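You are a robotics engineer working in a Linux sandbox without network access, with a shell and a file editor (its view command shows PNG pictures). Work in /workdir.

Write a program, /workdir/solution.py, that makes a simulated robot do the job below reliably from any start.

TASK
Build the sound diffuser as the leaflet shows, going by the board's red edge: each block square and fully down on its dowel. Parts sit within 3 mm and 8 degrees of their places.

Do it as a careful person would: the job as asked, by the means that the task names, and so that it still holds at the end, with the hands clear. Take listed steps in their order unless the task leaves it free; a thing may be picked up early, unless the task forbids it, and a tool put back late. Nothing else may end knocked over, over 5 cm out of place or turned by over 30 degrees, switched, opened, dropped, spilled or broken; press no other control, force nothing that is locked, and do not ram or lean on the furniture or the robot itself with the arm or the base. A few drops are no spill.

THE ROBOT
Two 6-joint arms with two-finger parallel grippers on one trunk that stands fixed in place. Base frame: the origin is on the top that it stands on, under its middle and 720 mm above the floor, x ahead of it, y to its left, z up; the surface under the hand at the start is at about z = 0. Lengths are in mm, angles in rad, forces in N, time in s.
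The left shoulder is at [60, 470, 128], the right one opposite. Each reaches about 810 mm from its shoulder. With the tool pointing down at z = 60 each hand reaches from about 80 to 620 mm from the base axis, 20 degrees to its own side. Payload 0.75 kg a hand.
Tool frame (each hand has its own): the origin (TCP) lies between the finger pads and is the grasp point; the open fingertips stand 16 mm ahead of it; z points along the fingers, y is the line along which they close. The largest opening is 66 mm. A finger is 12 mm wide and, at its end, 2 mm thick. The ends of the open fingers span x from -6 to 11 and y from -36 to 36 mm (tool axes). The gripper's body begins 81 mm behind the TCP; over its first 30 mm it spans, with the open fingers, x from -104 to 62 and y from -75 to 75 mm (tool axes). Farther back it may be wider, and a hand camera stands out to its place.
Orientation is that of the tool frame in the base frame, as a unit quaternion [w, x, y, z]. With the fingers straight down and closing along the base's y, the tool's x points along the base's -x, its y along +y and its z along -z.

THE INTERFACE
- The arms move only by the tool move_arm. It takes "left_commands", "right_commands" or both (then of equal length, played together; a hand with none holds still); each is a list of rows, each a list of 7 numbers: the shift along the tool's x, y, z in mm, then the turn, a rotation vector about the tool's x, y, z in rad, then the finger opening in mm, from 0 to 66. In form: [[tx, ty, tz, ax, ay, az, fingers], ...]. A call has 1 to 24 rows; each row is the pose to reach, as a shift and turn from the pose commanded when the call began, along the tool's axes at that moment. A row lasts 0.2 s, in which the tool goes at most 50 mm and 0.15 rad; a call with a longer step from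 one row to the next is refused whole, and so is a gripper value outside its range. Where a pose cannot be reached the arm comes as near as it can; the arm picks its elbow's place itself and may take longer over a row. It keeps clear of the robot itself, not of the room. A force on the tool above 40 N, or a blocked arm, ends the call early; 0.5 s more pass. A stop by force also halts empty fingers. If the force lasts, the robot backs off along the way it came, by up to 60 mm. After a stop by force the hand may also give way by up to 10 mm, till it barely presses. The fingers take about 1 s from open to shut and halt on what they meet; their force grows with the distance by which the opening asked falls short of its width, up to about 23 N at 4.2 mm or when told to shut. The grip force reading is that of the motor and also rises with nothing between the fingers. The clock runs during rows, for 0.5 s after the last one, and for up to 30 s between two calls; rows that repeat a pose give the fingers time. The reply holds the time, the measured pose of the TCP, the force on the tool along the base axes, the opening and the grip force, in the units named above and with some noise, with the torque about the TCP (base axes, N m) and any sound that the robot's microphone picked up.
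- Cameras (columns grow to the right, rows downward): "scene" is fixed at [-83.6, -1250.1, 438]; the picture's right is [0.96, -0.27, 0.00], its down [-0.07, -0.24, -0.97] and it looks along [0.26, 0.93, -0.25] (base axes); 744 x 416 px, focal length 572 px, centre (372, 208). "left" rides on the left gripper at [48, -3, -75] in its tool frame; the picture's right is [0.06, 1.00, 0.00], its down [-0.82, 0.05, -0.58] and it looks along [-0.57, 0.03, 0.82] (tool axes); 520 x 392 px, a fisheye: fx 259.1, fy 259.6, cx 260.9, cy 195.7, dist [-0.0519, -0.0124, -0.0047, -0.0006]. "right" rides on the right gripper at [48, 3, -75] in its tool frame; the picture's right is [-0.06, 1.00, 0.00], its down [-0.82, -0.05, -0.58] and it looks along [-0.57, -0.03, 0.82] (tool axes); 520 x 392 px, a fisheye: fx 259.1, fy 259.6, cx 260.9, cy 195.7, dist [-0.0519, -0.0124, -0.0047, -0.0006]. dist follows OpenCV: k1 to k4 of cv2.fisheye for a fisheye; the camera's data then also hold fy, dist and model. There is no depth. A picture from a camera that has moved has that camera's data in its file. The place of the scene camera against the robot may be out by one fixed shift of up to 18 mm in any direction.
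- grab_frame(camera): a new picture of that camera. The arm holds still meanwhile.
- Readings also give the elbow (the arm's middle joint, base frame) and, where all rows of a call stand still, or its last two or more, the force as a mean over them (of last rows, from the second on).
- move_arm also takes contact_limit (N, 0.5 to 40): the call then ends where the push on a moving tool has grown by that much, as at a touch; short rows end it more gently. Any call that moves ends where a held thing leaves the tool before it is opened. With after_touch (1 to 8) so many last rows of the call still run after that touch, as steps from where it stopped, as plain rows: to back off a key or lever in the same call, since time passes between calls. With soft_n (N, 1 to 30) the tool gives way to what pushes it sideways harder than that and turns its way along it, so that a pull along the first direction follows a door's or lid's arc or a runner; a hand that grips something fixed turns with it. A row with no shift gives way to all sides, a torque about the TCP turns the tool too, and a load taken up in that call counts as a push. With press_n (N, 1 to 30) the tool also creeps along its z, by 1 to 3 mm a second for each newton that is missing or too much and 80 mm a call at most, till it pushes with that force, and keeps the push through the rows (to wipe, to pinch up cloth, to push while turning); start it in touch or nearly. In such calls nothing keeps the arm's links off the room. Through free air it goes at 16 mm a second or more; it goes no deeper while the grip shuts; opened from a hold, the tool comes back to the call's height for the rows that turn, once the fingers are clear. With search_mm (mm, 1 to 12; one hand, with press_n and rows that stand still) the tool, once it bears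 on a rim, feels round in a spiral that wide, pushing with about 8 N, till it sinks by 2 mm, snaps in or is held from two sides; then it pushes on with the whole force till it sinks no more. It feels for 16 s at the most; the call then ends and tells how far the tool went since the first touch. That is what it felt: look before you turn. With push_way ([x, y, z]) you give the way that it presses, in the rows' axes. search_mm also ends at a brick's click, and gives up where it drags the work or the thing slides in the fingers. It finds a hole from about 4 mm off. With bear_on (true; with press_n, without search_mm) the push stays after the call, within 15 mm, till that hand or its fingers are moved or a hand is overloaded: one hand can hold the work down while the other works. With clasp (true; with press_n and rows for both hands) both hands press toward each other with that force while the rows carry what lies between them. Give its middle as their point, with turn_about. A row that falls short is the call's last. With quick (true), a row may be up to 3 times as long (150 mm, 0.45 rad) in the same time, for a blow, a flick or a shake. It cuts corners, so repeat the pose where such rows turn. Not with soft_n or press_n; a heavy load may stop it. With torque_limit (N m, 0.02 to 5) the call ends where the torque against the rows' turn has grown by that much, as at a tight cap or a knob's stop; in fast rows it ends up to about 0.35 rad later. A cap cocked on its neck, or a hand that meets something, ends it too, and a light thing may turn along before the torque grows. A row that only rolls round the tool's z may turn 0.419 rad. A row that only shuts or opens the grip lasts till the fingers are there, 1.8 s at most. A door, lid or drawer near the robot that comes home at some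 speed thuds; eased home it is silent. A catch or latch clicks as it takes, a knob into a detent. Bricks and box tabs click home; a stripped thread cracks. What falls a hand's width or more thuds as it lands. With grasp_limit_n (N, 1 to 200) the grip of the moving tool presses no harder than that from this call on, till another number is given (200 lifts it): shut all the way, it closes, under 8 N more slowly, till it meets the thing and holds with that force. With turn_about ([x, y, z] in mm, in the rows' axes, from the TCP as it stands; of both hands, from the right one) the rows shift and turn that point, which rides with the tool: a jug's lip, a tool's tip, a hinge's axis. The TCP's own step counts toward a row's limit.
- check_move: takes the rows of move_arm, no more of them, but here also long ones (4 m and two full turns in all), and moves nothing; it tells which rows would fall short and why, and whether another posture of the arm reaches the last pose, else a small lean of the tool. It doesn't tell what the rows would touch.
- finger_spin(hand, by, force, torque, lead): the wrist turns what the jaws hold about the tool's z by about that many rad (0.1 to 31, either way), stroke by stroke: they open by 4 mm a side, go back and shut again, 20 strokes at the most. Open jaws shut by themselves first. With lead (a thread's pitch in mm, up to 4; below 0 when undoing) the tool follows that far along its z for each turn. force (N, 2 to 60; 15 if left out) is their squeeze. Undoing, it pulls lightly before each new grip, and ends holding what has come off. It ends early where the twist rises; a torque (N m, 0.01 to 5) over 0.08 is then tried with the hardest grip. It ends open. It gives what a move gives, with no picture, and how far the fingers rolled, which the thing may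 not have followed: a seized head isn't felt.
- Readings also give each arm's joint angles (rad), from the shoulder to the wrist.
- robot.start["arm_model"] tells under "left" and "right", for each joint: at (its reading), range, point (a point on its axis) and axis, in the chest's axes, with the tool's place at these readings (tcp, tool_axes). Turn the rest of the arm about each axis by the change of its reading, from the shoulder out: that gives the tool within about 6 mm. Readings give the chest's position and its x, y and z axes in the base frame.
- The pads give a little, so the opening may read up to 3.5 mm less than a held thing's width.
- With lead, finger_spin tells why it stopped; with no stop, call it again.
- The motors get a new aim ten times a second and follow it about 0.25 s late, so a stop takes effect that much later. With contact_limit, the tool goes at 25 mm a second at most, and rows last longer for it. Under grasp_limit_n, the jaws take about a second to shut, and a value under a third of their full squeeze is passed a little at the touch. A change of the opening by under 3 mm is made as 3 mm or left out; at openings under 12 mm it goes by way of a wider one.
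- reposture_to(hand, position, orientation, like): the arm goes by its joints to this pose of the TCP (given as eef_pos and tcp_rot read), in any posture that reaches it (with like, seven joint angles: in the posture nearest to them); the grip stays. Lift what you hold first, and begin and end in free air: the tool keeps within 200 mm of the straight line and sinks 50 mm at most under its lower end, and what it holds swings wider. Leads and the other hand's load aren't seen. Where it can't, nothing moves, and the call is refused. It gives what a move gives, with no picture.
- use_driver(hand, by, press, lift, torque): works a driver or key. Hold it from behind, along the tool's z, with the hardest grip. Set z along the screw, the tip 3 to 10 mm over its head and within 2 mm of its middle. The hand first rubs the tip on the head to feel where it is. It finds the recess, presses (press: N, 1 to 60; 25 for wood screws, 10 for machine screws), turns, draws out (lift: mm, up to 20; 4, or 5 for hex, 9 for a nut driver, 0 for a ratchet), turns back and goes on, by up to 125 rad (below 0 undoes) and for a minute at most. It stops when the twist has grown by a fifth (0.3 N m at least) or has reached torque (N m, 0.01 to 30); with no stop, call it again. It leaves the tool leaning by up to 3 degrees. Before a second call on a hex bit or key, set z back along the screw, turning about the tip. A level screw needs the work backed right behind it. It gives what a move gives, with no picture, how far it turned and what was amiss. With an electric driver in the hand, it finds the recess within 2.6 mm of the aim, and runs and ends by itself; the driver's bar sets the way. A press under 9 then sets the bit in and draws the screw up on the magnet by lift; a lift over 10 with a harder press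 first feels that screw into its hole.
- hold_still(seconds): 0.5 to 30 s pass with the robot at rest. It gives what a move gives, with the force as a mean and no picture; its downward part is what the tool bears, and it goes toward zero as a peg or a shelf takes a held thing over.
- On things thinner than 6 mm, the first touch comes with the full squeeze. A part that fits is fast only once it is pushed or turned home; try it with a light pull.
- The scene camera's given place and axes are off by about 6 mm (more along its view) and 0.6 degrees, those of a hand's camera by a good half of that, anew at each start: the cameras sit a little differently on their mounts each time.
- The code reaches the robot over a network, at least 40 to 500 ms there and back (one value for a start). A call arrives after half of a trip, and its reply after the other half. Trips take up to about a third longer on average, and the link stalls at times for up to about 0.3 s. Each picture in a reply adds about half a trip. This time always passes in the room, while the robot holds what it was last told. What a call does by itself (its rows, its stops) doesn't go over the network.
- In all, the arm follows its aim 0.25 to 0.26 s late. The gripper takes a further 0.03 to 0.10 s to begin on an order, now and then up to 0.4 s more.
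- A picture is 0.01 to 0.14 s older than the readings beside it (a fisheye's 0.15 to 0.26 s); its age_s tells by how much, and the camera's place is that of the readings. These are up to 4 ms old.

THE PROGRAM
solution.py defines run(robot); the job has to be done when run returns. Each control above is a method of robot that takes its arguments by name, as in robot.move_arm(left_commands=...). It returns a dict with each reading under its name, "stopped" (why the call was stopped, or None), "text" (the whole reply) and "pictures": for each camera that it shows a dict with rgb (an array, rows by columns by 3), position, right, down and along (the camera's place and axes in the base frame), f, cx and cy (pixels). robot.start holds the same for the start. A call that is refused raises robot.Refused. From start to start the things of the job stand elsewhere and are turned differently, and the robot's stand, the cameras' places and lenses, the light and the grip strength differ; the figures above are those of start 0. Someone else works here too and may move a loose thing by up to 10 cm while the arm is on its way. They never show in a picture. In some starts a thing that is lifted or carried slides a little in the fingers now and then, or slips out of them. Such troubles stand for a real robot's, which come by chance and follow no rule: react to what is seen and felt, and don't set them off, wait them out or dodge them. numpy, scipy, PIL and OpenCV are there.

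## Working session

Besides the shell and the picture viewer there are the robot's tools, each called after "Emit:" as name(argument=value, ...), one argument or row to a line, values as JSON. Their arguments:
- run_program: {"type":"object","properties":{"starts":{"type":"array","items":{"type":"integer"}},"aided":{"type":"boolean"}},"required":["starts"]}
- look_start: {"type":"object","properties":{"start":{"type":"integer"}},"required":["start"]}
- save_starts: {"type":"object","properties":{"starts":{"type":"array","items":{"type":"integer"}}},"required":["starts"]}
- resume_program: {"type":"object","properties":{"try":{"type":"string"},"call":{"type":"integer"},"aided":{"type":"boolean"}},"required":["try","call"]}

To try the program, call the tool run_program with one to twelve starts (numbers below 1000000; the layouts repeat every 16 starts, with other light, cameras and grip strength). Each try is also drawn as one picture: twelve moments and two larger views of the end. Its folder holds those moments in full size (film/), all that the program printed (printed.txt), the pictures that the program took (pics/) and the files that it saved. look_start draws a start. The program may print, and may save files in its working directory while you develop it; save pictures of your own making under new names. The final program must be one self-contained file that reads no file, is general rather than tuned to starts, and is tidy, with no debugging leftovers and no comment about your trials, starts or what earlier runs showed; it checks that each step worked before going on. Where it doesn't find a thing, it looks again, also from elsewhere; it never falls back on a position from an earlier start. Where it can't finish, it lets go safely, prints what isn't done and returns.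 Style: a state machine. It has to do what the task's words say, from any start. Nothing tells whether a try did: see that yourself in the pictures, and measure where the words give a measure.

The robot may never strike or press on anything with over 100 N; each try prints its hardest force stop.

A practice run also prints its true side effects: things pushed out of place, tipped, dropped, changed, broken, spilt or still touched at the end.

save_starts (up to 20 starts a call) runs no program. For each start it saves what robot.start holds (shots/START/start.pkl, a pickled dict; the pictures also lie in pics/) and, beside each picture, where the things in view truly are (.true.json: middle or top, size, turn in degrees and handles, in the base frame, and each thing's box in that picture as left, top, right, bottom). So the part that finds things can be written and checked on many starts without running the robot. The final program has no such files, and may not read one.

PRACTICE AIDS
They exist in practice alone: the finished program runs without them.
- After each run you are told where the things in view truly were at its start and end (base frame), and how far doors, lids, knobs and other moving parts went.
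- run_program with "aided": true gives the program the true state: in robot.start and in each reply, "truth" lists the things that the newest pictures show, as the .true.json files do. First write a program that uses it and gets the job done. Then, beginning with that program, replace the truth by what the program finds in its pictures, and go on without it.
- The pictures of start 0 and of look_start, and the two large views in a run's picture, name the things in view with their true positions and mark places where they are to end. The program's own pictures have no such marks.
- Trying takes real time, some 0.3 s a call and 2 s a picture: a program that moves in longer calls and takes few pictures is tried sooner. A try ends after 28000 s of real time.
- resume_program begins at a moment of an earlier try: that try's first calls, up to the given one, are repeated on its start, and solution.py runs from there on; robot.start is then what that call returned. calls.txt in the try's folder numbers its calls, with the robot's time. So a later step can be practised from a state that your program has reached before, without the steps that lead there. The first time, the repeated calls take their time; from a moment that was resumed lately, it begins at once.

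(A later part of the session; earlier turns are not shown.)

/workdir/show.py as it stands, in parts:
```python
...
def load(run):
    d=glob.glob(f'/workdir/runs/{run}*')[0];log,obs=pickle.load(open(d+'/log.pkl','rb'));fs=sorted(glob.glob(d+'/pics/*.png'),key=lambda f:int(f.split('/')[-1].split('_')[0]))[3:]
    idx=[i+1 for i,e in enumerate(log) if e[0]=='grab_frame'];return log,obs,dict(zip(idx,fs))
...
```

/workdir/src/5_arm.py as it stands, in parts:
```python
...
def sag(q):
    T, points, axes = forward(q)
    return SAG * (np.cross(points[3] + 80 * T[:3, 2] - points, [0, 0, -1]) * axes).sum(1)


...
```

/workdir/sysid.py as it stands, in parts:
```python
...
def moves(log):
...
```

Emit:
run_program(
  starts=[22],
  aided=true,
)

```text
start 22: the program ran to its end; ended at 130 s after 107 calls; force stops 0; side effects: none; picture: runs/015_start22/film.png
truly, at the start (base frame, mm): diffuser block middle [180.0, 299.0, 15.0], turned -9.0 degrees; diffuser block middle [277.0, -100.0, 15.0], turned -178.0 degrees; diffuser block middle [265.0, -160.0, 15.0], turned -94.0 degrees; diffuser block middle [246.0, 279.0, 15.0], turned -114.0 degrees; diffuser block middle [203.0, 53.0, 28.0], turned -80.0 degrees; diffuser block middle [329.0, 354.0, 28.0], turned -93.0 degrees; diffuser block middle [113.0, 200.0, 28.0], turned -71.0 degrees; diffuser block middle [196.0, -95.0, 28.0], turned -61.0 degrees; diffuser block middle [312.0, -277.0, 28.0], turned 89.0 degrees; diffuser block middle [351.0, 263.0, 40.0], turned -99.0 degrees; diffuser block middle [391.0, 436.0, 40.0], turned -85.0 degrees; diffuser block middle [518.0, 419.0, 40.0], turned 103.0 degrees; diffuser block middle [367.0, -181.0, 40.0], turned -162.0 degrees;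 diffuser block middle [443.0, 260.0, 40.0], turned 26.0 degrees; diffuser block middle [422.0, -299.0, 53.0], turned 23.0 degrees; diffuser block middle [398.0, -116.0, 53.0], turned -108.0 degrees
truly, at the end (base frame, mm): diffuser block middle [180.0, 299.0, 15.0], turned -9.0 degrees; diffuser block middle [277.0, -100.0, 15.0], turned -178.0 degrees; diffuser block middle [265.0, -160.0, 15.0], turned -94.0 degrees; diffuser block middle [246.0, 279.0, 15.0], turned -114.0 degrees; diffuser block middle [203.0, 53.0, 28.0], turned -80.0 degrees; diffuser block middle [329.0, 354.0, 28.0], turned -93.0 degrees; diffuser block middle [113.0, 200.0, 28.0], turned -71.0 degrees; diffuser block middle [196.0, -95.0, 28.0], turned -61.0 degrees; diffuser block middle [312.0, -277.0, 28.0], turned 89.0 degrees; diffuser block middle [351.0, 263.0, 40.0], turned -99.0 degrees; diffuser block middle [391.0, 436.0, 40.0], turned -85.0 degrees; diffuser block middle [518.0, 419.0, 40.0], turned 103.0 degrees; diffuser block middle [367.0, -181.0, 40.0], turned -162.0 degrees; diffuser block middle [443.0, 260.0, 40.0], turned 26.0 degrees; diffuser block middle [422.0, -299.0, 53.0], turned 23.0 degrees; diffuser block middle [398.0, -116.0, 53.0], turned -108.0 degrees
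```

```bash
cd /workdir && cat > t25.py <<'E'
from sysid import *
np.set_printoptions(precision=1)
log=pickle.load(open(sorted(glob.glob('runs/015*/log.pkl'))[-1],'rb'));M=moves([e[:3] for e in log])
for tag,g in itertools.groupby(M,key=lambda m:log[m['i']-1][3]):
    if tag=='go': continue
    j=int(tag[-1]);g=list(g);Q=np.array([m['a']+sag(m['q'])-m['q'] for m in g])*1e3;P=np.array([m['q']-m['q0'] for m in g])*1e3
    print(tag,'dt',round(g[-1]['t']-g[-2]['t'],1),'mean',Q.mean(0),'sd',Q.std(0),'\n lag',Q[:,j])
print(log[-1][2]['text'][:200],[k for k in log[-1][2] if 'left' not in k and 'right' not in k])
E
OMP_NUM_THREADS=1 python t25.py | sed -E 's/ +/ /g'
```

```text
ramp3 dt 1.0 mean [-3.2 5.2 6. 1.8 -4.7 2.2] sd [0.4 2.8 1.1 2. 1.9 1.9] 
 lag [-0.4 -1.1 -0.1 0.5 1.6 2.6 3.7 4.8 2. 3. 4.1 -1.7 -0.8 0.5 1.3 2.4 3.3 4.3 5.3 0.4]
ramp3x3 dt 1.2 mean [-2.5 1.4 7.7 -3.6 -2.2 -0.8] sd [0.4 0.3 0.6 2.8 2.9 0.6] 
 lag [-2.6 -3.3 -6.9 -1.9 -5.5 -8.5 0.3 -2.7 -6.4 1.1 -1.8 -4.8]
alt3 dt 1.0 mean [-2.2 0.9 6.6 -1. -3.2 -0.8] sd [0.3 0.3 0.7 4. 2.1 0.2] 
 lag [ 3.2 -5.3 4.6 -3.2 1.3 -5.9 3.6 -4.6 1.5 -4.9]
wig3 dt 1.4 mean [-1.8 0.1 5.6 -2.4 -1.3 -0.6] sd [0.2 0.2 0.5 2.2 2.1 0.1] 
 lag [-1.2 -2.7 -1.2 -3.1 -1.2 -2.9 -0.2 -5. 0.7 -7.1]
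ramp4 dt 1.0 mean [-1.6 0.1 3.4 -2.1 1.6 -0.5] sd [0.3 0.4 1.6 1.9 3.9 0.2] 
 lag [-5.3 -5.2 -4.1 -1.3 -0.3 0.7 3.5 4.4 -1.7 -0.8 0.3 4.6 5.4 6.3 7.5 3.3 4.2 5.2 6. -1.5]
ramp3x4 dt 1.2 mean [-2.1 1. 1.2 -3. -1.2 -0.7] sd [0.1 0.1 0.2 0.1 3.3 0.1] 
 lag [ 4.4 1.4 -2.9 -5.8 -0.1 -3.1 -6. 1.1 -1.8 -5.1 3. -0. ]
alt4 dt 1.0 mean [-1.6 1.2 -0. -3.6 1.8 -0.4] sd [0.2 0.2 1.1 1.3 4.9 0.1] 
 lag [ 5.7 -5.8 5.1 -2.9 7.6 -4.8 9.4 0.7 0.2 2.7]
wig4 dt 1.4 mean [-1.7 1.4 -1.4 -2.3 3.2 -0.5] sd [0.3 0.3 0.6 1. 3.9 0.2] 
 lag [ 5.2 -2.5 8.6 -0.8 5.9 -1.8 7.2 -0.3 6.8 3.6]
t: 129.9
left_eef_pos: [328.4, 70.1, 134.3]
left_tcp_rot: [-0.004, 0.71, 0.704, 0.001]
left_contact_force: [1.7, -2.8, 0.3]
left_ft_torque: [0.06, 0.07, 0.03]
left_grip_width: 66.0
left_finger_force: ['stopped', 'text', 't', 'chest position', 'chest axes', 'truth']
```

```bash
cd /workdir && ls && wc -l src/* && cat build.sh && cat src/1_geometry.py src/2_frames.py
```

```text
body.py
build.sh
cal1.pkl
cal2.pkl
cal3.pkl
collect.py
dev_tail.py
exp_head.py
geo.py
kin.py
lab.py
lab1.npy
lab1.pkl
lab2.npy
lab3.npy
leaf.pkl
leaf2.pkl
mont.py
pics
runs
scat.py
seg.sh
shots
show.py
solution.py
src
start0
summ.py
sysid.py
t1.py
t10.py
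t11.py
t12.py
t13.py
t14.py
t15.py
t16.py
t17.py
t18.py
t19.py
t2.py
t20.py
t21.py
t22.py
t23.py
t24.py
t25.py
t26.py
t27.py
t28.py
t3.py
t4.py
t5.py
t6.py
t7.py
t8.py
t9.py
train.py
v
vis.py
  108 src/1_geometry.py
  143 src/2_frames.py
   16 src/3_palette.py
  279 src/4_view.py
  166 src/5_arm.py
  187 src/6_finding.py
  164 src/7_scene.py
  170 src/8_planning.py
  269 src/9_states.py
 1502 total
#!/bin/bash
cd /workdir; cat src/[1-9]*.py > solution.py
if [ "$1" != final ]; then echo "STATE_NAMES='survey read_leaflet search choose approach grasp lift carry align lower back_off release verify lost recover finish inspect press relocate_board reseat withdraw'.split()" >> solution.py; cat dev_tail.py >> solution.py; fi
python -c "import solution"
"""Builds the sound diffuser that the leaflet shows.

The hand cameras find the board, the leaflet and the blocks. Every picture also refines
the arms' calibration, so that a held block can be steered onto its dowel by sight.
Lengths are in mm and angles in rad.
"""
import itertools
from collections import Counter, namedtuple

import cv2
import numpy as np
from scipy.optimize import linear_sum_assignment, minimize
from scipy.spatial.transform import Rotation

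DEG = np.pi / 180


# ---------------------------------------------------------------- geometry

def rot(vector):
    return cv2.Rodrigues(np.asarray(vector, float))[0]


def rot_vector(R):
    return Rotation.from_matrix(R).as_rotvec()


def rot_y(angle):
    c, s = np.cos(angle), np.sin(angle)
    return np.array([[c, 0, s], [0, 1, 0], [-s, 0, c]])


def rot_z(angle):
    c, s = np.cos(angle), np.sin(angle)
    return np.array([[c, -s, 0], [s, c, 0], [0, 0, 1]])


def pose(position=(0, 0, 0), R=None):
    T = np.eye(4)
    T[:3, 3] = position
    if R is not None:
        T[:3, :3] = R
    return T


def inverse(T):
    return pose(-T[:3, :3].T @ T[:3, 3], T[:3, :3].T)


def apply(T, points):
    return points @ T[:3, :3].T + T[:3, 3]


def raised(T, height):
    return pose((0, 0, height)) @ T


def grid(*axes):
    """All combinations of the given values, one in each row."""
    return np.stack(np.meshgrid(*axes, indexing="ij"), -1).reshape(-1, len(axes)).astype(float)


def climb(score, steps):
    """The best point of score near zero, and its value; steps are the first strides."""
    simplex = np.r_[np.zeros((1, len(steps))), np.eye(len(steps))]
    best = minimize(lambda x: -score(x * steps), simplex[0], method="Nelder-Mead",
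                    options=dict(initial_simplex=simplex, xatol=0.05, fatol=1, maxfev=250))
    return best.x * steps, -best.fun


# ---------------------------------------------------------------- kinematics

UPPER_ARM = np.array([59.55, 0, 300])
FOREARM, HAND_LENGTH = 300, 199.74
JOINT_LOW = np.array([-2.9, -1.7, 0.55, -1.5, 0.35, -2.85])
JOINT_HIGH = np.array([2.9, 1.15, 2.95, 1.5, 2.12, 2.85])


def forward(q):
    """The tool's pose from the shoulder, and a point and the axis of each joint."""
    waist = rot_z(q[0])
    upper = waist @ rot_y(q[1])
    fore = upper @ rot_y(q[2]) @ rot_z(q[3])
    hand = fore @ rot_y(q[4]) @ rot_z(q[5])
    elbow = upper @ UPPER_ARM
    wrist = elbow + FOREARM * fore[:, 2]
    points = np.array([0 * elbow, 0 * elbow, elbow, wrist, wrist, wrist])
    axes = np.array([waist[:, 2], waist[:, 1], waist[:, 1], fore[:, 2], fore[:, 1], hand[:, 2]])
    return pose(wrist + HAND_LENGTH * hand[:, 2], hand), points, axes


def backward(T):
    """The joint angles for a tool pose given from the shoulder; stretched out if too far."""
    wrist = T[:3, 3] - HAND_LENGTH * T[:3, 2]
    upper, kink = np.linalg.norm(UPPER_ARM), np.arctan2(UPPER_ARM[0], UPPER_ARM[2])
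    cosine = np.clip((wrist @ wrist - upper ** 2 - FOREARM ** 2) / (2 * upper * FOREARM), -1, 1)
    bend = np.arccos(cosine)
    waist = np.arctan2(wrist[1], wrist[0])
    shoulder = (np.arctan2(np.hypot(wrist[0], wrist[1]), wrist[2]) - kink
                - np.arctan2(FOREARM * np.sin(bend), upper + FOREARM * cosine))
    M = (rot_z(waist) @ rot_y(shoulder + bend + kink)).T @ T[:3, :3]
    return np.array([waist, shoulder, bend + kink, np.arctan2(M[1, 2], M[0, 2]),
                     np.arccos(np.clip(M[2, 2], -1, 1)), np.arctan2(M[2, 1], -M[2, 0])])


def tool_pose(position, heading, tilt=0.0):
    """Fingers down and leaning by tilt toward heading; the camera is on the other side."""
    return pose(position, rot_z(heading) @ rot_y(np.pi - tilt))


# ---------------------------------------------------------------- the parts

YELLOW, BLUE, ORANGE, BROWN, RED, FLOOR, GREY, DOWEL, PAPER = range(9)
LOOKS_LIKE = np.array([YELLOW, BLUE, ORANGE, BROWN, RED, FLOOR, GREY, YELLOW, GREY])
NAMES = {YELLOW: "yellow", BLUE: "blue", ORANGE: "orange", BROWN: "brown"}
HEIGHTS = {YELLOW: 30, BLUE: 55, ORANGE: 80, BROWN: 105}
SIDE, PITCH = 38, 40
CELLS = list(itertools.product(range(4), range(5)))  # rows from the red edge, columns from the left
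FLOOR_TOP, RIM_TOP, RIM_WIDTH, INNER_X, INNER_Y = 17.8, 25.2, 11.5, 81.35, 101.1
DOWEL_LENGTH, DOWEL_RADIUS = 15.5, 3.85

Box = namedtuple("Box", "kind frame centre half")


def adjoint(T):
    """Takes a small shift and turn from the axes of T to those that T is given in."""
    A = np.zeros((6, 6))
    A[:3, :3] = A[3:, 3:] = T[:3, :3]
    A[:3, 3:] = np.cross(T[:3, 3], T[:3, :3].T).T
    return A


class Frame:
    """A pose that rides on a parent frame and is refined from pictures."""

    UNITS = [1, 1, 1, DEG, DEG, DEG]

    def __init__(self, local, parent=None):
        self.local, self.parent = local, parent

    def relative(self, q):
        return self.local

    def world(self, q=None):
        """The pose on the table; q stands in for the present joint readings."""
        T = self.relative(q)
        return T if self.parent is None else self.parent.world(q) @ T

    def adjust(self, local, change):
        self.local = local @ pose(change[:3], rot(change[3:]))

    def twists(self, q):
        """How each of the six adjustments moves what rides on this frame."""
        return adjoint(self.world(q))


class Joints(Frame):
    """The six joints of an arm; local holds what their readings are off by."""

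    UNITS = [DEG] * 6

    def __init__(self, parent):
        super().__init__(np.zeros(6), parent)
        self.read = np.zeros(6)

    def angles(self, q):
        return (self.read if q is None else q) + self.local

    def relative(self, q):
        return forward(self.angles(q))[0]

    def adjust(self, local, change):
        self.local = local + change

    def twists(self, q):
        _, points, axes = forward(self.angles(q))
        return adjoint(self.parent.world()) @ np.c_[np.cross(points, axes), axes].T


class Block(Frame):
    """A block; its origin is the mouth of its hole."""

    def __init__(self, kind, local):
        super().__init__(local)
        self.kind, self.height, self.cell = kind, HEIGHTS[kind], None
        self.box = Box(kind, self, (0, 0, self.height / 2), (SIDE / 2, SIDE / 2, self.height / 2))


class Board(Frame):
    """The board; its origin is under its middle and x points away from the red edge."""

    def boxes(self, cells):
        x, y, z = INNER_X + RIM_WIDTH / 2, INNER_Y + RIM_WIDTH / 2, RIM_TOP / 2
        boxes = [Box(FLOOR, self, (0, 0, FLOOR_TOP / 2), (INNER_X, INNER_Y, FLOOR_TOP / 2))]
        for sign, kind in ((-1, RED), (1, GREY)):
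            boxes.append(Box(kind, self, (sign * x, 0, z), (RIM_WIDTH / 2, INNER_Y, z)))
            boxes.append(Box(GREY, self, (0, sign * y, z), (INNER_X + RIM_WIDTH, RIM_WIDTH / 2, z)))
        for cell in cells:
            boxes.append(Box(DOWEL, self, raised(self.seat(cell), DOWEL_LENGTH / 2)[:3, 3],
                             (DOWEL_RADIUS, DOWEL_RADIUS, DOWEL_LENGTH / 2)))
        return boxes

    @staticmethod
    def seat(cell):
        return pose(((cell[0] - 1.5) * PITCH, (2 - cell[1]) * PITCH, FLOOR_TOP))


class Leaflet(Frame):
    """The leaning sheet, from its foot under the plan; x runs up the paper."""

    LEAN, PLAN_MIDDLE, PLAN_SCALE = 57 * DEG, np.array([72.5, 0, 0]), 0.558

    def box(self):
        return Box(PAPER, self, (163, 125, -4), (163, 211, 4))

    @classmethod
    def printed(cls, points):
        """Where the plan shows these points of the board."""
        return points * [cls.PLAN_SCALE, cls.PLAN_SCALE, 0] + cls.PLAN_MIDDLE


class Solids:
    """Boxes at their present places, as arrays."""

    def __init__(self, boxes, q=None):
        poses = {frame: frame.world(q) for frame in {box.frame for box in boxes}}
        T = np.array([poses[box.frame] for box in boxes])
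        self.R = T[:, :3, :3]
        self.centre = T[:, :3, 3] + np.einsum("bij,bj->bi", self.R, [box.centre for box in boxes])
        self.half = np.array([box.half for box in boxes], float)
        self.kind = np.array([box.kind for box in boxes])

    def points(self, index, unit):
        """Points on the indexed boxes, from coordinates that run from -1 to 1."""
        return np.einsum("nij,nj->ni", self.R[index], unit * self.half[index]) + self.centre[index]

    def cast(self, origin, rays):
        """The kind of box that each ray meets first, and how far off. Dowels don't count."""
        solid = self.kind != DOWEL
        start = np.einsum("bi,bij->bj", origin - self.centre[solid], self.R[solid])[:, None]
        slowness = 1 / (rays @ self.R[solid] + 1e-12)
        middle, width = -start * slowness, self.half[solid, None] * np.abs(slowness)
        near, far = (middle - width).max(2), (middle + width).min(2)
        near[(near > far) | (near < 0)] = np.inf
        depth = near.min(0)
        return np.where(np.isfinite(depth), self.kind[solid][near.argmin(0)], GREY), depth

    def gaps(self, points):
        """The least distance from the points to each box; below zero inside."""
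        out = np.abs((points - self.centre[:, None]) @ self.R) - self.half[:, None]
        return (np.linalg.norm(np.maximum(out, 0), axis=2) + np.minimum(out.max(2), 0)).min(1)
```

```bash
cd /workdir && cat src/4_view.py src/5_arm.py
```

```text
def colour_features(rgb):
    logs = np.log(np.asarray(rgb, np.float32) + 12)
    return logs @ np.array([[1, 14, 0], [1, -14, 11], [1, 0, -11]], np.float32)


def swatch_features(swatches):
    return colour_features([list(bytes.fromhex(swatch)) for swatch in swatches.split()])


def colour_table():
    """For each of 64 x 64 x 64 colours, the chance that it is a surface of each kind."""
    levels = ((np.arange(64) + 0.5) / 4) ** 2
    features = colour_features(grid(levels, levels, levels))
    table = np.full((len(features), len(SWATCHES)), 1e-12, np.float32)
    for kind, swatches in SWATCHES.items():
        for swatch in swatch_features(swatches):
            table[:, kind] += np.exp(-np.minimum(((features - swatch) ** 2).sum(1), 60))
    return table / table.sum(1, keepdims=True)


COLOUR_TABLE = colour_table()
FINGER_OUTLINE = np.array([[10, 0, 16], [-3, 0, 16], [10, 3, 16], [30, 0, -47], [30, 24, -47],
                           [30, 30, -65], [30, 0, -65], [-23, 5, -59], [-23, 5, -76],
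                           [12, 60, -74], [15, 45, -58], [-23, 40, -76]], float)
EDGE_MIDDLES = np.array([m for m in grid(*[(-1, 0, 1)] * 3) if np.abs(m).sum() == 2])
EDGE_AXES = 1 - np.abs(EDGE_MIDDLES)
BOX_OUTLINE = np.r_[EDGE_MIDDLES, grid(*[(-1, 1)] * 3)]


def colour_index(rgb):
    level = (4 * np.sqrt(np.clip(rgb, 0, 255))).astype(np.int32)
    return level[..., 0] * 4096 + level[..., 1] * 64 + level[..., 2]


def white_of(views):
    """The camera's colour cast, from the lit and nearly grey parts of its pictures."""
    rgb = np.concatenate([view.raw[:150][view.free[:150]][::7] for view in views]) + 1.0
    low, high = rgb.min(1), rgb.max(1)
    rgb = rgb[(high < 235) & (low > 70) & (low > 0.72 * high)]
    return np.median(rgb / rgb.mean(1, keepdims=True), 0) if len(rgb) else np.ones(3)


class View:
    """A picture of a hand's fisheye camera, with the joint readings that go with it."""

    def __init__(self, picture, arm):
        self.arm = arm
        axes = np.array([picture["right"], picture["down"], picture["along"]]).T
        camera = pose(picture["position"], Rotation.from_matrix(axes).as_matrix())
        self.q = backward(inverse(arm.shoulder) @ camera @ inverse(arm.mount))
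        self.focal = np.array([picture["f"], picture["fy"]])
        self.middle = np.array([picture["cx"], picture["cy"]])
        self.distortion = np.r_[np.array(picture["dist"])[::-1], 1]
        self.raw = np.asarray(picture["rgb"])
        self.free = self.unhidden()
        self.develop(arm.white)
        self.place()

    def develop(self, white):
        self.rgb = (self.raw / white).astype(np.float32)
        self.index = colour_index(cv2.GaussianBlur(self.rgb, (0, 0), 0.8))

    def place(self):
        """Takes over the arm's latest calibration."""
        self.T = self.arm.camera.world(self.q)
        self.origin = self.T[:3, 3]

    def unhidden(self):
        """The pixels that are inside the lens's circle and not on a finger."""
        fingers = np.zeros(self.raw.shape[:2], np.uint8)
        share = np.linspace(0, 1, 7)[:, None, None, None]
        for sign in (1, -1):
            corners = (FINGER_OUTLINE + [0, self.arm.width / 2, 0]) * [1, sign, 1]
            points = (corners * share + corners[:, None] * (1 - share)).reshape(-1, 3)
            pixels = self.pixels(apply(inverse(self.arm.camera.local), points))
            cv2.fillConvexPoly(fingers, cv2.convexHull(pixels.astype(np.int32)), 1)
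        lens = cv2.circle(np.zeros_like(fingers), self.middle.astype(int).tolist(), 255, 1, -1)
        lens[[0, -1]] = lens[:, [0, -1]] = 0
        return lens > cv2.dilate(fingers, np.ones((7, 7), np.uint8))

    def pixels(self, points):
        radius = np.hypot(points[..., 0], points[..., 1]) + 1e-9
        angle = np.arctan2(radius, points[..., 2])
        bent = angle * np.polyval(self.distortion, np.minimum(angle, 1.3) ** 2)
        return points[..., :2] * (bent / radius)[..., None] * self.focal + self.middle

    def project(self, points):
        return self.pixels((points - self.origin) @ self.T[:3, :3])

    def rays(self, pixels):
        flat = (pixels - self.middle) / self.focal
        bent = np.linalg.norm(flat, axis=-1, keepdims=True) + 1e-9
        angles = np.linspace(0, 1.3, 300)
        angle = np.interp(bent, angles * np.polyval(self.distortion, angles ** 2), angles)
        return np.concatenate([flat * np.sin(angle) / bent, np.cos(angle)], -1) @ self.T[:3, :3].T

    def at(self, pixels):
        """Row and column indices for the pixels; outside the picture, those of its border."""
        whole = np.clip(pixels + 0.5, 0, np.array(self.free.shape[::-1]) - 1).astype(int)
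        return whole[..., 1], whole[..., 0]

    def colours(self, pixels):
        return cv2.remap(self.rgb, pixels.astype(np.float32), None, cv2.INTER_LINEAR,
                         borderMode=cv2.BORDER_REPLICATE)

    def silhouette(self, block):
        """A mask of the pixels that the block covers."""
        points = apply(block.world(self.q), BOX_OUTLINE * block.box.half + block.box.centre)
        hull = cv2.convexHull((self.project(points) * 16).astype(np.int32))
        mask = np.zeros(self.free.shape, np.uint8)
        ahead = ((points - self.origin) @ self.T[:3, 2]).min() > 0
        return cv2.fillConvexPoly(mask, hull, 1, shift=4) if ahead else mask


Edges = namedtuple("Edges", "box unit normal target weight")


def edge_samples(view, solids):
    """Points on the edges that face the camera: their box, place, direction and share."""
    eye = np.einsum("bi,bij->bj", view.origin - solids.centre, solids.R)
    facing = (eye[:, None] * EDGE_MIDDLES > solids.half[:, None]).any(2)
    sight = EDGE_MIDDLES * solids.half[:, None] - eye[:, None]
    span = np.linalg.norm(np.cross(sight, 2 * EDGE_AXES * solids.half[:, None]), axis=2)
    counts = np.minimum(span / (sight ** 2).sum(2) * view.focal[0] / 5, 50).astype(int)
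    counts = (counts * facing * ~np.isin(solids.kind, (DOWEL, PAPER))[:, None]).ravel()
    edge = np.repeat(np.arange(len(counts)), counts)
    along = (np.arange(len(edge)) - (np.cumsum(counts) - counts)[edge] + 1) / (counts[edge] + 1)
    unit = EDGE_MIDDLES[edge % 12] + EDGE_AXES[edge % 12] * (2 * along - 1)[:, None]

    dowels = np.flatnonzero(solids.kind == DOWEL)
    around = np.array([90, 90, -90, -90, 135, 180, -135]) * DEG
    angle = (np.arctan2(eye[dowels, 1], eye[dowels, 0])[:, None] + around).ravel()
    height = np.tile([0.3, -0.3, 0.3, -0.3, 0.75, 0.75, 0.75], len(dowels))
    return (np.r_[edge // 12, np.repeat(dowels, len(around))],
            np.r_[unit, np.c_[np.cos(angle), np.sin(angle), height]],
            np.r_[EDGE_AXES[edge % 12], np.c_[-np.sin(angle), np.cos(angle), 0 * height]],
            np.r_[1 / (1 + counts[edge] / 6), np.full(len(angle), 0.3)])


def find_edges(view, solids, reach):
    """Looks up to reach pixels across each expected edge for the expected change of colour."""
    box, unit, direction, share = edge_samples(view, solids)
    points = solids.points(box, unit)
    pixels = view.project(points)
    tangent = view.project(solids.points(box, unit + 0.01 * direction)) - pixels
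    tangent /= np.linalg.norm(tangent, axis=1, keepdims=True) + 1e-12
    normal = tangent[:, ::-1] * [1, -1]
    use = np.flatnonzero(view.free[view.at(pixels + 3 * normal)]
                         & view.free[view.at(pixels - 3 * normal)])

    across = np.array([-2.5, -0.6, 0, 0.6, 2.5])[:, None, None]
    rays = view.rays(pixels[use] + across * normal[use]).reshape(-1, 3)
    kinds, depth = (a.reshape(5, -1) for a in solids.cast(view.origin, rays))
    plain = ((depth[2] > np.linalg.norm(points[use] - view.origin, axis=1) - 1.5)
             & (kinds[0] == kinds[1]) & (kinds[3] == kinds[4]))
    dowel = solids.kind[box[use]] == DOWEL
    wider = view.project(solids.points(box[use], unit[use] * [1.2, 1.2, 1]))
    outward = ((wider - pixels[use]) * normal[use]).sum(1) > 0
    before = np.where(dowel & outward, DOWEL, kinds[1])
    after = np.where(dowel & ~outward, DOWEL, kinds[3])
    plain &= np.where(before == after, (before < RED) & (reach <= 3), ~dowel | (reach <= 6))
    use, before, after = use[plain], before[plain], after[plain]
    if not len(use):
        return None

    steps = np.arange(-reach - 4, reach + 5)
    line = pixels[use, None] + steps[:, None] * normal[use, None]
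    colours = sum(view.colours(line + a * tangent[use, None]) for a in (-1.5, 0, 1.5)) / 3
    offset, quality = best_step(colours, before, after)
    return Edges(box[use], unit[use], normal[use], pixels[use] + offset[:, None] * normal[use],
                 share[use] * np.clip((quality - 0.15) / 0.35, 0, 1))


def best_step(colours, before, after):
    """Where each line of colours turns from one kind to the other, and how clearly."""
    def shifted(a, by):
        return a[:, 4 + by:a.shape[1] - 4 + by]

    index = colour_index(colours)
    first, second = (COLOUR_TABLE[index, LOOKS_LIKE[kind, None]] for kind in (before, after))
    leaning = (second - first) / (first + second + 0.02)
    turn = np.clip(sum(shifted(leaning, i) - shifted(leaning, -i) for i in (1, 2, 3)) / 6, 0, 1)
    turn[before == after] = 0.5
    slope = np.linalg.norm(np.roll(colours, -1, 1) - np.roll(colours, 1, 1), axis=2)
    left, centre, right = (shifted(slope, i) for i in (-1, 0, 1))
    contrast = centre / (shifted(colours, 0).mean(2) + 25)
    quality = turn * contrast / (contrast + 0.12) * (centre >= np.maximum(left, right))
    places = np.arange(quality.shape[1]) - quality.shape[1] // 2
    best = np.arange(len(quality)), (quality * (1 - 0.3 * (places / places[-1]) ** 2)).argmax(1)
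    fine = np.clip(0.5 * (left - right) / np.minimum(left - 2 * centre + right, -1e-6), -0.5, 0.5)
    return (places + fine)[best], quality[best]


class Filter:
    """An iterated Kalman filter over the frames, with six numbers for each."""

    def __init__(self):
        self.spans = {}
        self.cov = np.zeros((0, 0))

    def reset(self, frame, sigma, about=None):
        if frame not in self.spans:
            self.spans[frame] = slice(len(self.cov), len(self.cov) + 6)
            self.cov = np.pad(self.cov, (0, 6))
        self.cov[self.spans[frame]] = 0
        self.cov[:, self.spans[frame]] = 0
        self.loosen(frame, sigma, about)

    def remove(self, frame):
        span = self.spans.pop(frame)
        self.cov = np.delete(np.delete(self.cov, span, 0), span, 1)
        self.spans = {other: slice(6 * i, 6 * i + 6) for i, other in enumerate(self.spans)}

    def save(self):
        return dict(self.spans), self.cov.copy(), [frame.local for frame in self.spans]

    def restore(self, saved, keep_poses=False):
        self.spans, self.cov = dict(saved[0]), saved[1].copy()
        if not keep_poses:
            for frame, local in zip(self.spans, saved[2]):
                frame.local = local

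    def loosen(self, frame, sigma, about=None):
        """Adds doubt (mm and degrees) along the frame's axes, or those of the pose about."""
        root = np.diag(np.multiply(sigma, frame.UNITS))
        if about is not None:
            root = adjoint(inverse(frame.world()) @ about) @ root
        self.cov[self.spans[frame], self.spans[frame]] += root @ root.T

    def motion(self, frame, q):
        """How all the numbers of the filter move this frame."""
        M = np.zeros((6, len(self.cov)))
        while frame is not None:
            if frame in self.spans:
                M[:, self.spans[frame]] = frame.twists(q)
            frame = frame.parent
        return M

    def linearise(self, view, boxes, edges):
        """How far each edge is off in pixels, and how the filter's numbers change that."""
        points = Solids(boxes, view.q).points(edges.box, edges.unit)
        pixels = view.project(points)
        slope = np.stack([((view.project(points + 0.01 * axis) - pixels) * edges.normal).sum(1)
                          for axis in np.eye(3)], 1) * 100
        slope = np.c_[slope, np.cross(points, slope)]
        J = -slope @ self.motion(view.arm.camera, view.q)
        for frame in {boxes[i].frame for i in np.unique(edges.box)}:
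            rows = np.array([box.frame is frame for box in boxes])[edges.box]
            J[rows] += slope[rows] @ self.motion(frame, view.q)
        return ((edges.target - pixels) * edges.normal).sum(1), J

    def update(self, view, boxes, reaches):
        """Fits the frames to the edges in the picture, over shorter and shorter reaches.

        Returns, for each frame, how many of its edge points fit and how many were expected.
        """
        start = {frame: frame.local for frame in self.spans}
        change, cov = np.zeros(len(self.cov)), self.cov
        view.place()
        for reach in reaches:
            edges = find_edges(view, Solids(boxes, view.q), reach)
            if edges is None:
                return Counter(), Counter()
            off, J = self.linearise(view, boxes, edges)
            wanted = off + J @ change
            for scale in (reach / 2, reach / 3):
                weight = edges.weight / (1 + (off / scale) ** 2) ** 2 / 0.3
                cov = np.linalg.solve(np.eye(len(cov)) + self.cov @ (J.T * weight @ J), self.cov)
                change = cov @ (J.T @ (weight * wanted))
                off = wanted - J @ change
            for frame, span in self.spans.items():
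                frame.adjust(start[frame], change[span])
            view.place()
        self.cov = (cov + cov.T) / 2
        fits = (np.abs(off) < 1) & (edges.weight > 0)
        return (Counter(boxes[i].frame for i in edges.box[fits]),
                Counter(boxes[i].frame for i in edges.box))


# ---------------------------------------------------------------- the arms

SAG = np.array([0, 3.7, 3.2, 13, 15, 0]) * 1e-5  # per mm of the hand's lever on each joint
FRICTION = np.array([6, 9.5, 9, 2.5, 3, 6.5]) * 1e-3  # how far each joint trails its aim
ROW_SHIFT, ROW_TURN = 42, 0.12
WRIST_REACH = 592
OPEN, SHUT = 56, 0


class Blocked(Exception):
    """A move was stopped or fell short."""


def sag(q):
    T, points, axes = forward(q)
    return SAG * (np.cross(points[3] + 80 * T[:3, 2] - points, [0, 0, -1]) * axes).sum(1)


def difference(now, goal):
    """The shift and turn, along the table's axes, from one pose to the other."""
    return np.r_[goal[:3, 3] - now[:3, 3], rot_vector(goal[:3, :3] @ now[:3, :3].T)]


class Arm:
    """One arm: its calibration, and moves that allow for its soft and sticky joints."""

    def __init__(self, robot, hand):
        self.robot, self.hand = robot, hand
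        self.side = 1 if hand == "left" else -1
        self.shoulder = pose((60, 470 * self.side, 128))
        self.mount = pose((47.9, -2.88 * self.side, -74.9), rot_z(-0.06 * self.side)
                          @ rot_y(-np.arctan2(0.575, 0.8182)) @ rot_z(np.pi / 2))
        self.base = Frame(self.shoulder)
        self.joints = Joints(self.base)
        self.tool = Frame(pose(), self.joints)
        self.camera = Frame(self.mount, self.tool)
        self.white = np.ones(3)
        self.width = self.opening = 66
        self.aim, self.way = np.zeros(6), np.zeros(6)
        self.force = np.zeros(3)

    def outlook(self, x, y, z, heading, tilt):
        """A tool pose from figures (mm and degrees) that are mirrored for the right arm."""
        return tool_pose((x, y * self.side, z), -heading * self.side * DEG, tilt * DEG)

    def picture(self):
        view = View(self.robot.grab_frame(camera=self.hand)["pictures"][self.hand], self)
        self.joints.read = view.q
        return view

    def note(self, reply):
        R = Rotation.from_quat(np.roll(reply[f"{self.hand}_tcp_rot"], -1)).as_matrix()
        self.joints.read = backward(inverse(self.shoulder) @ pose(reply[f"{self.hand}_eef_pos"], R))
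        self.width = reply[f"{self.hand}_grip_width"]
        self.force = np.array(reply[f"{self.hand}_contact_force"])
        if reply.get("stopped") or any("out of reach" in key for key in reply):
            self.aim = self.joints.read - sag(self.joints.read)
            raise Blocked(reply.get("stopped") or "out of reach")

    def solve(self, T):
        """The joint readings at which the tool truly has this pose."""
        return (backward(inverse(self.base.local) @ T @ inverse(self.tool.local))
                - self.joints.local)

    def leaned_into_reach(self, T):
        """The pose with the tool leaning outward as far as its distance calls for."""
        out = T[:3, 3] - self.base.local[:3, 3]
        lean = rot(np.cross(out, [0, 0, 1]) / np.hypot(*out[:2]) * 0.5 * DEG)
        for _ in range(100):
            if np.linalg.norm(out - HAND_LENGTH * T[:3, 2]) < WRIST_REACH:
                break
            T = pose(T[:3, 3], lean @ T[:3, :3])
        return T

    def reposture(self, T):
        """Goes to the pose by the joints; this also settles what the arm is aiming at."""
        aim = self.solve(self.leaned_into_reach(T))
        T = self.shoulder @ forward(aim)[0]
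        signs = [-self.side, 1, 1, -self.side, 1, -self.side]
        reply = self.robot.reposture_to(
            hand=self.hand, position=T[:3, 3].tolist(), like=np.insert(aim * signs, 2, 0).tolist(),
            orientation=np.roll(Rotation.from_matrix(T[:3, :3]).as_quat(), 1).tolist())
        self.aim = aim
        self.note(reply)

    def send(self, aims):
        """Plays these joint aims, one to a row, or to more rows where a step is long."""
        path = []
        for last, aim in zip([self.aim, *aims], aims):
            step = np.linalg.norm(difference(forward(last)[0], forward(aim)[0]).reshape(2, 3), axis=1)
            path.extend(np.linspace(last, aim, 2 + int(max(step / (48, 0.14))))[1:])
        for first in range(0, len(path), 24):
            part, origin = path[first:first + 24], inverse(forward(self.aim)[0])
            rows = [[*difference(pose(), origin @ forward(aim)[0]).tolist(), self.opening]
                    for aim in part]
            reply = self.robot.move_arm(**{f"{self.hand}_commands": rows})
            self.aim = part[-1]
            self.note(reply)

    def set_fingers(self, opening):
        rows = 2 + int(abs(opening - self.width) / 14)
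        self.opening = opening
        self.send([self.aim] * rows)

    def line(self, start, end, shares):
        """Poses along a straight line; the wrist turns the way that its joints allow."""
        first, last = (self.solve(self.leaned_into_reach(T)) for T in (start, end))
        small = np.linalg.norm(difference(start, end)[:2]) < 30 and abs(last[5] - first[5]) < 1
        return [self.leaned_into_reach(pose(
            start[:3, 3] + share * (end - start)[:3, 3],
            rot(share * difference(start, end)[3:]) @ start[:3, :3] if small
            else self.tool.world(first + share * (last - first))[:3, :3])) for share in shares]

    def travel(self, *stations, pace=1.0):
        """Moves the tool straight from pose to pose, easing in and out at each."""
        start, mark, aims = self.tool.world(), self.joints.read, []
        for end in stations:
            shares = np.linspace(0, 1, 9)
            rough = self.line(start, end, shares)
            steps = np.array([difference(*pair).reshape(2, 3) for pair in zip(rough, rough[1:])])
            rows = (np.linalg.norm(steps, axis=2) / (ROW_SHIFT, ROW_TURN)).max(1).sum() / pace
            ramp = [0.15, 0.45]
            strides = np.r_[ramp, np.ones(max(0, int(np.ceil(rows - 1.3)))), ramp[::-1], 0.06]
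            for T in self.line(start, end, np.cumsum(strides) / strides.sum()):
                q = self.solve(T)
                moved = np.abs(q - mark) > 0.002
                self.way, mark = np.where(moved, (np.sign(q - mark), q), (self.way, mark))
                aims.append(q - sag(q) + 0.8 * FRICTION * self.way)
            start = end
        self.send(aims)

    def nudge(self, now, goal):
        """A short move that takes a pose riding on the tool from now toward goal.

        The large joints stick, so they rest wherever the wrist can do the work for them.
        """
        J = self.joints.twists(None)
        J[:3] += np.cross(J[3:].T, now[:3, 3]).T
        weight = np.array([3, 3, 1, 60, 60, 150])
        J, wanted = J * weight[:, None], difference(now, goal) * weight
        choices = []
        for waist, shoulder, elbow, roll in itertools.product((0, 1), repeat=4):
            used = np.array([waist, shoulder, elbow, 1, 1, roll])
            change = np.linalg.lstsq(J * used, wanted, rcond=1e-9)[0] * used
            bother = used @ [1.5, 0.3, 0.1, 0, 0, 0.1] + (change * self.way < 0) @ [1, 4, 2, 0, 0, 1]
            choices.append((((J @ change - wanted) ** 2).sum() + bother, change))
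        change = min(choices, key=lambda choice: choice[0])[1]
        q = self.joints.read
        way = np.where(np.abs(change) > 0.0006, np.sign(change), self.way)
        start = self.aim + 0.75 * FRICTION * (way - self.way)
        end = start + change - sag(q + change) + sag(q)
        self.way = way
        rows = 2 + int(np.linalg.norm(difference(now, goal)[:3]) / 4)
        self.send(np.linspace(start, end, rows + 1)[1:])

    def steer(self, frame, goal, within, height_within=2.0):
        """Nudges till the frame, which rides on the tool, is at the goal."""
        for _ in range(8):
            off = difference(frame.world(), goal)
            if np.hypot(*off[:2]) < within and abs(off[2]) < height_within \
                    and abs(off[5]) < 2 * within * DEG:
                return True
            self.nudge(frame.world(), goal)
        return False
```

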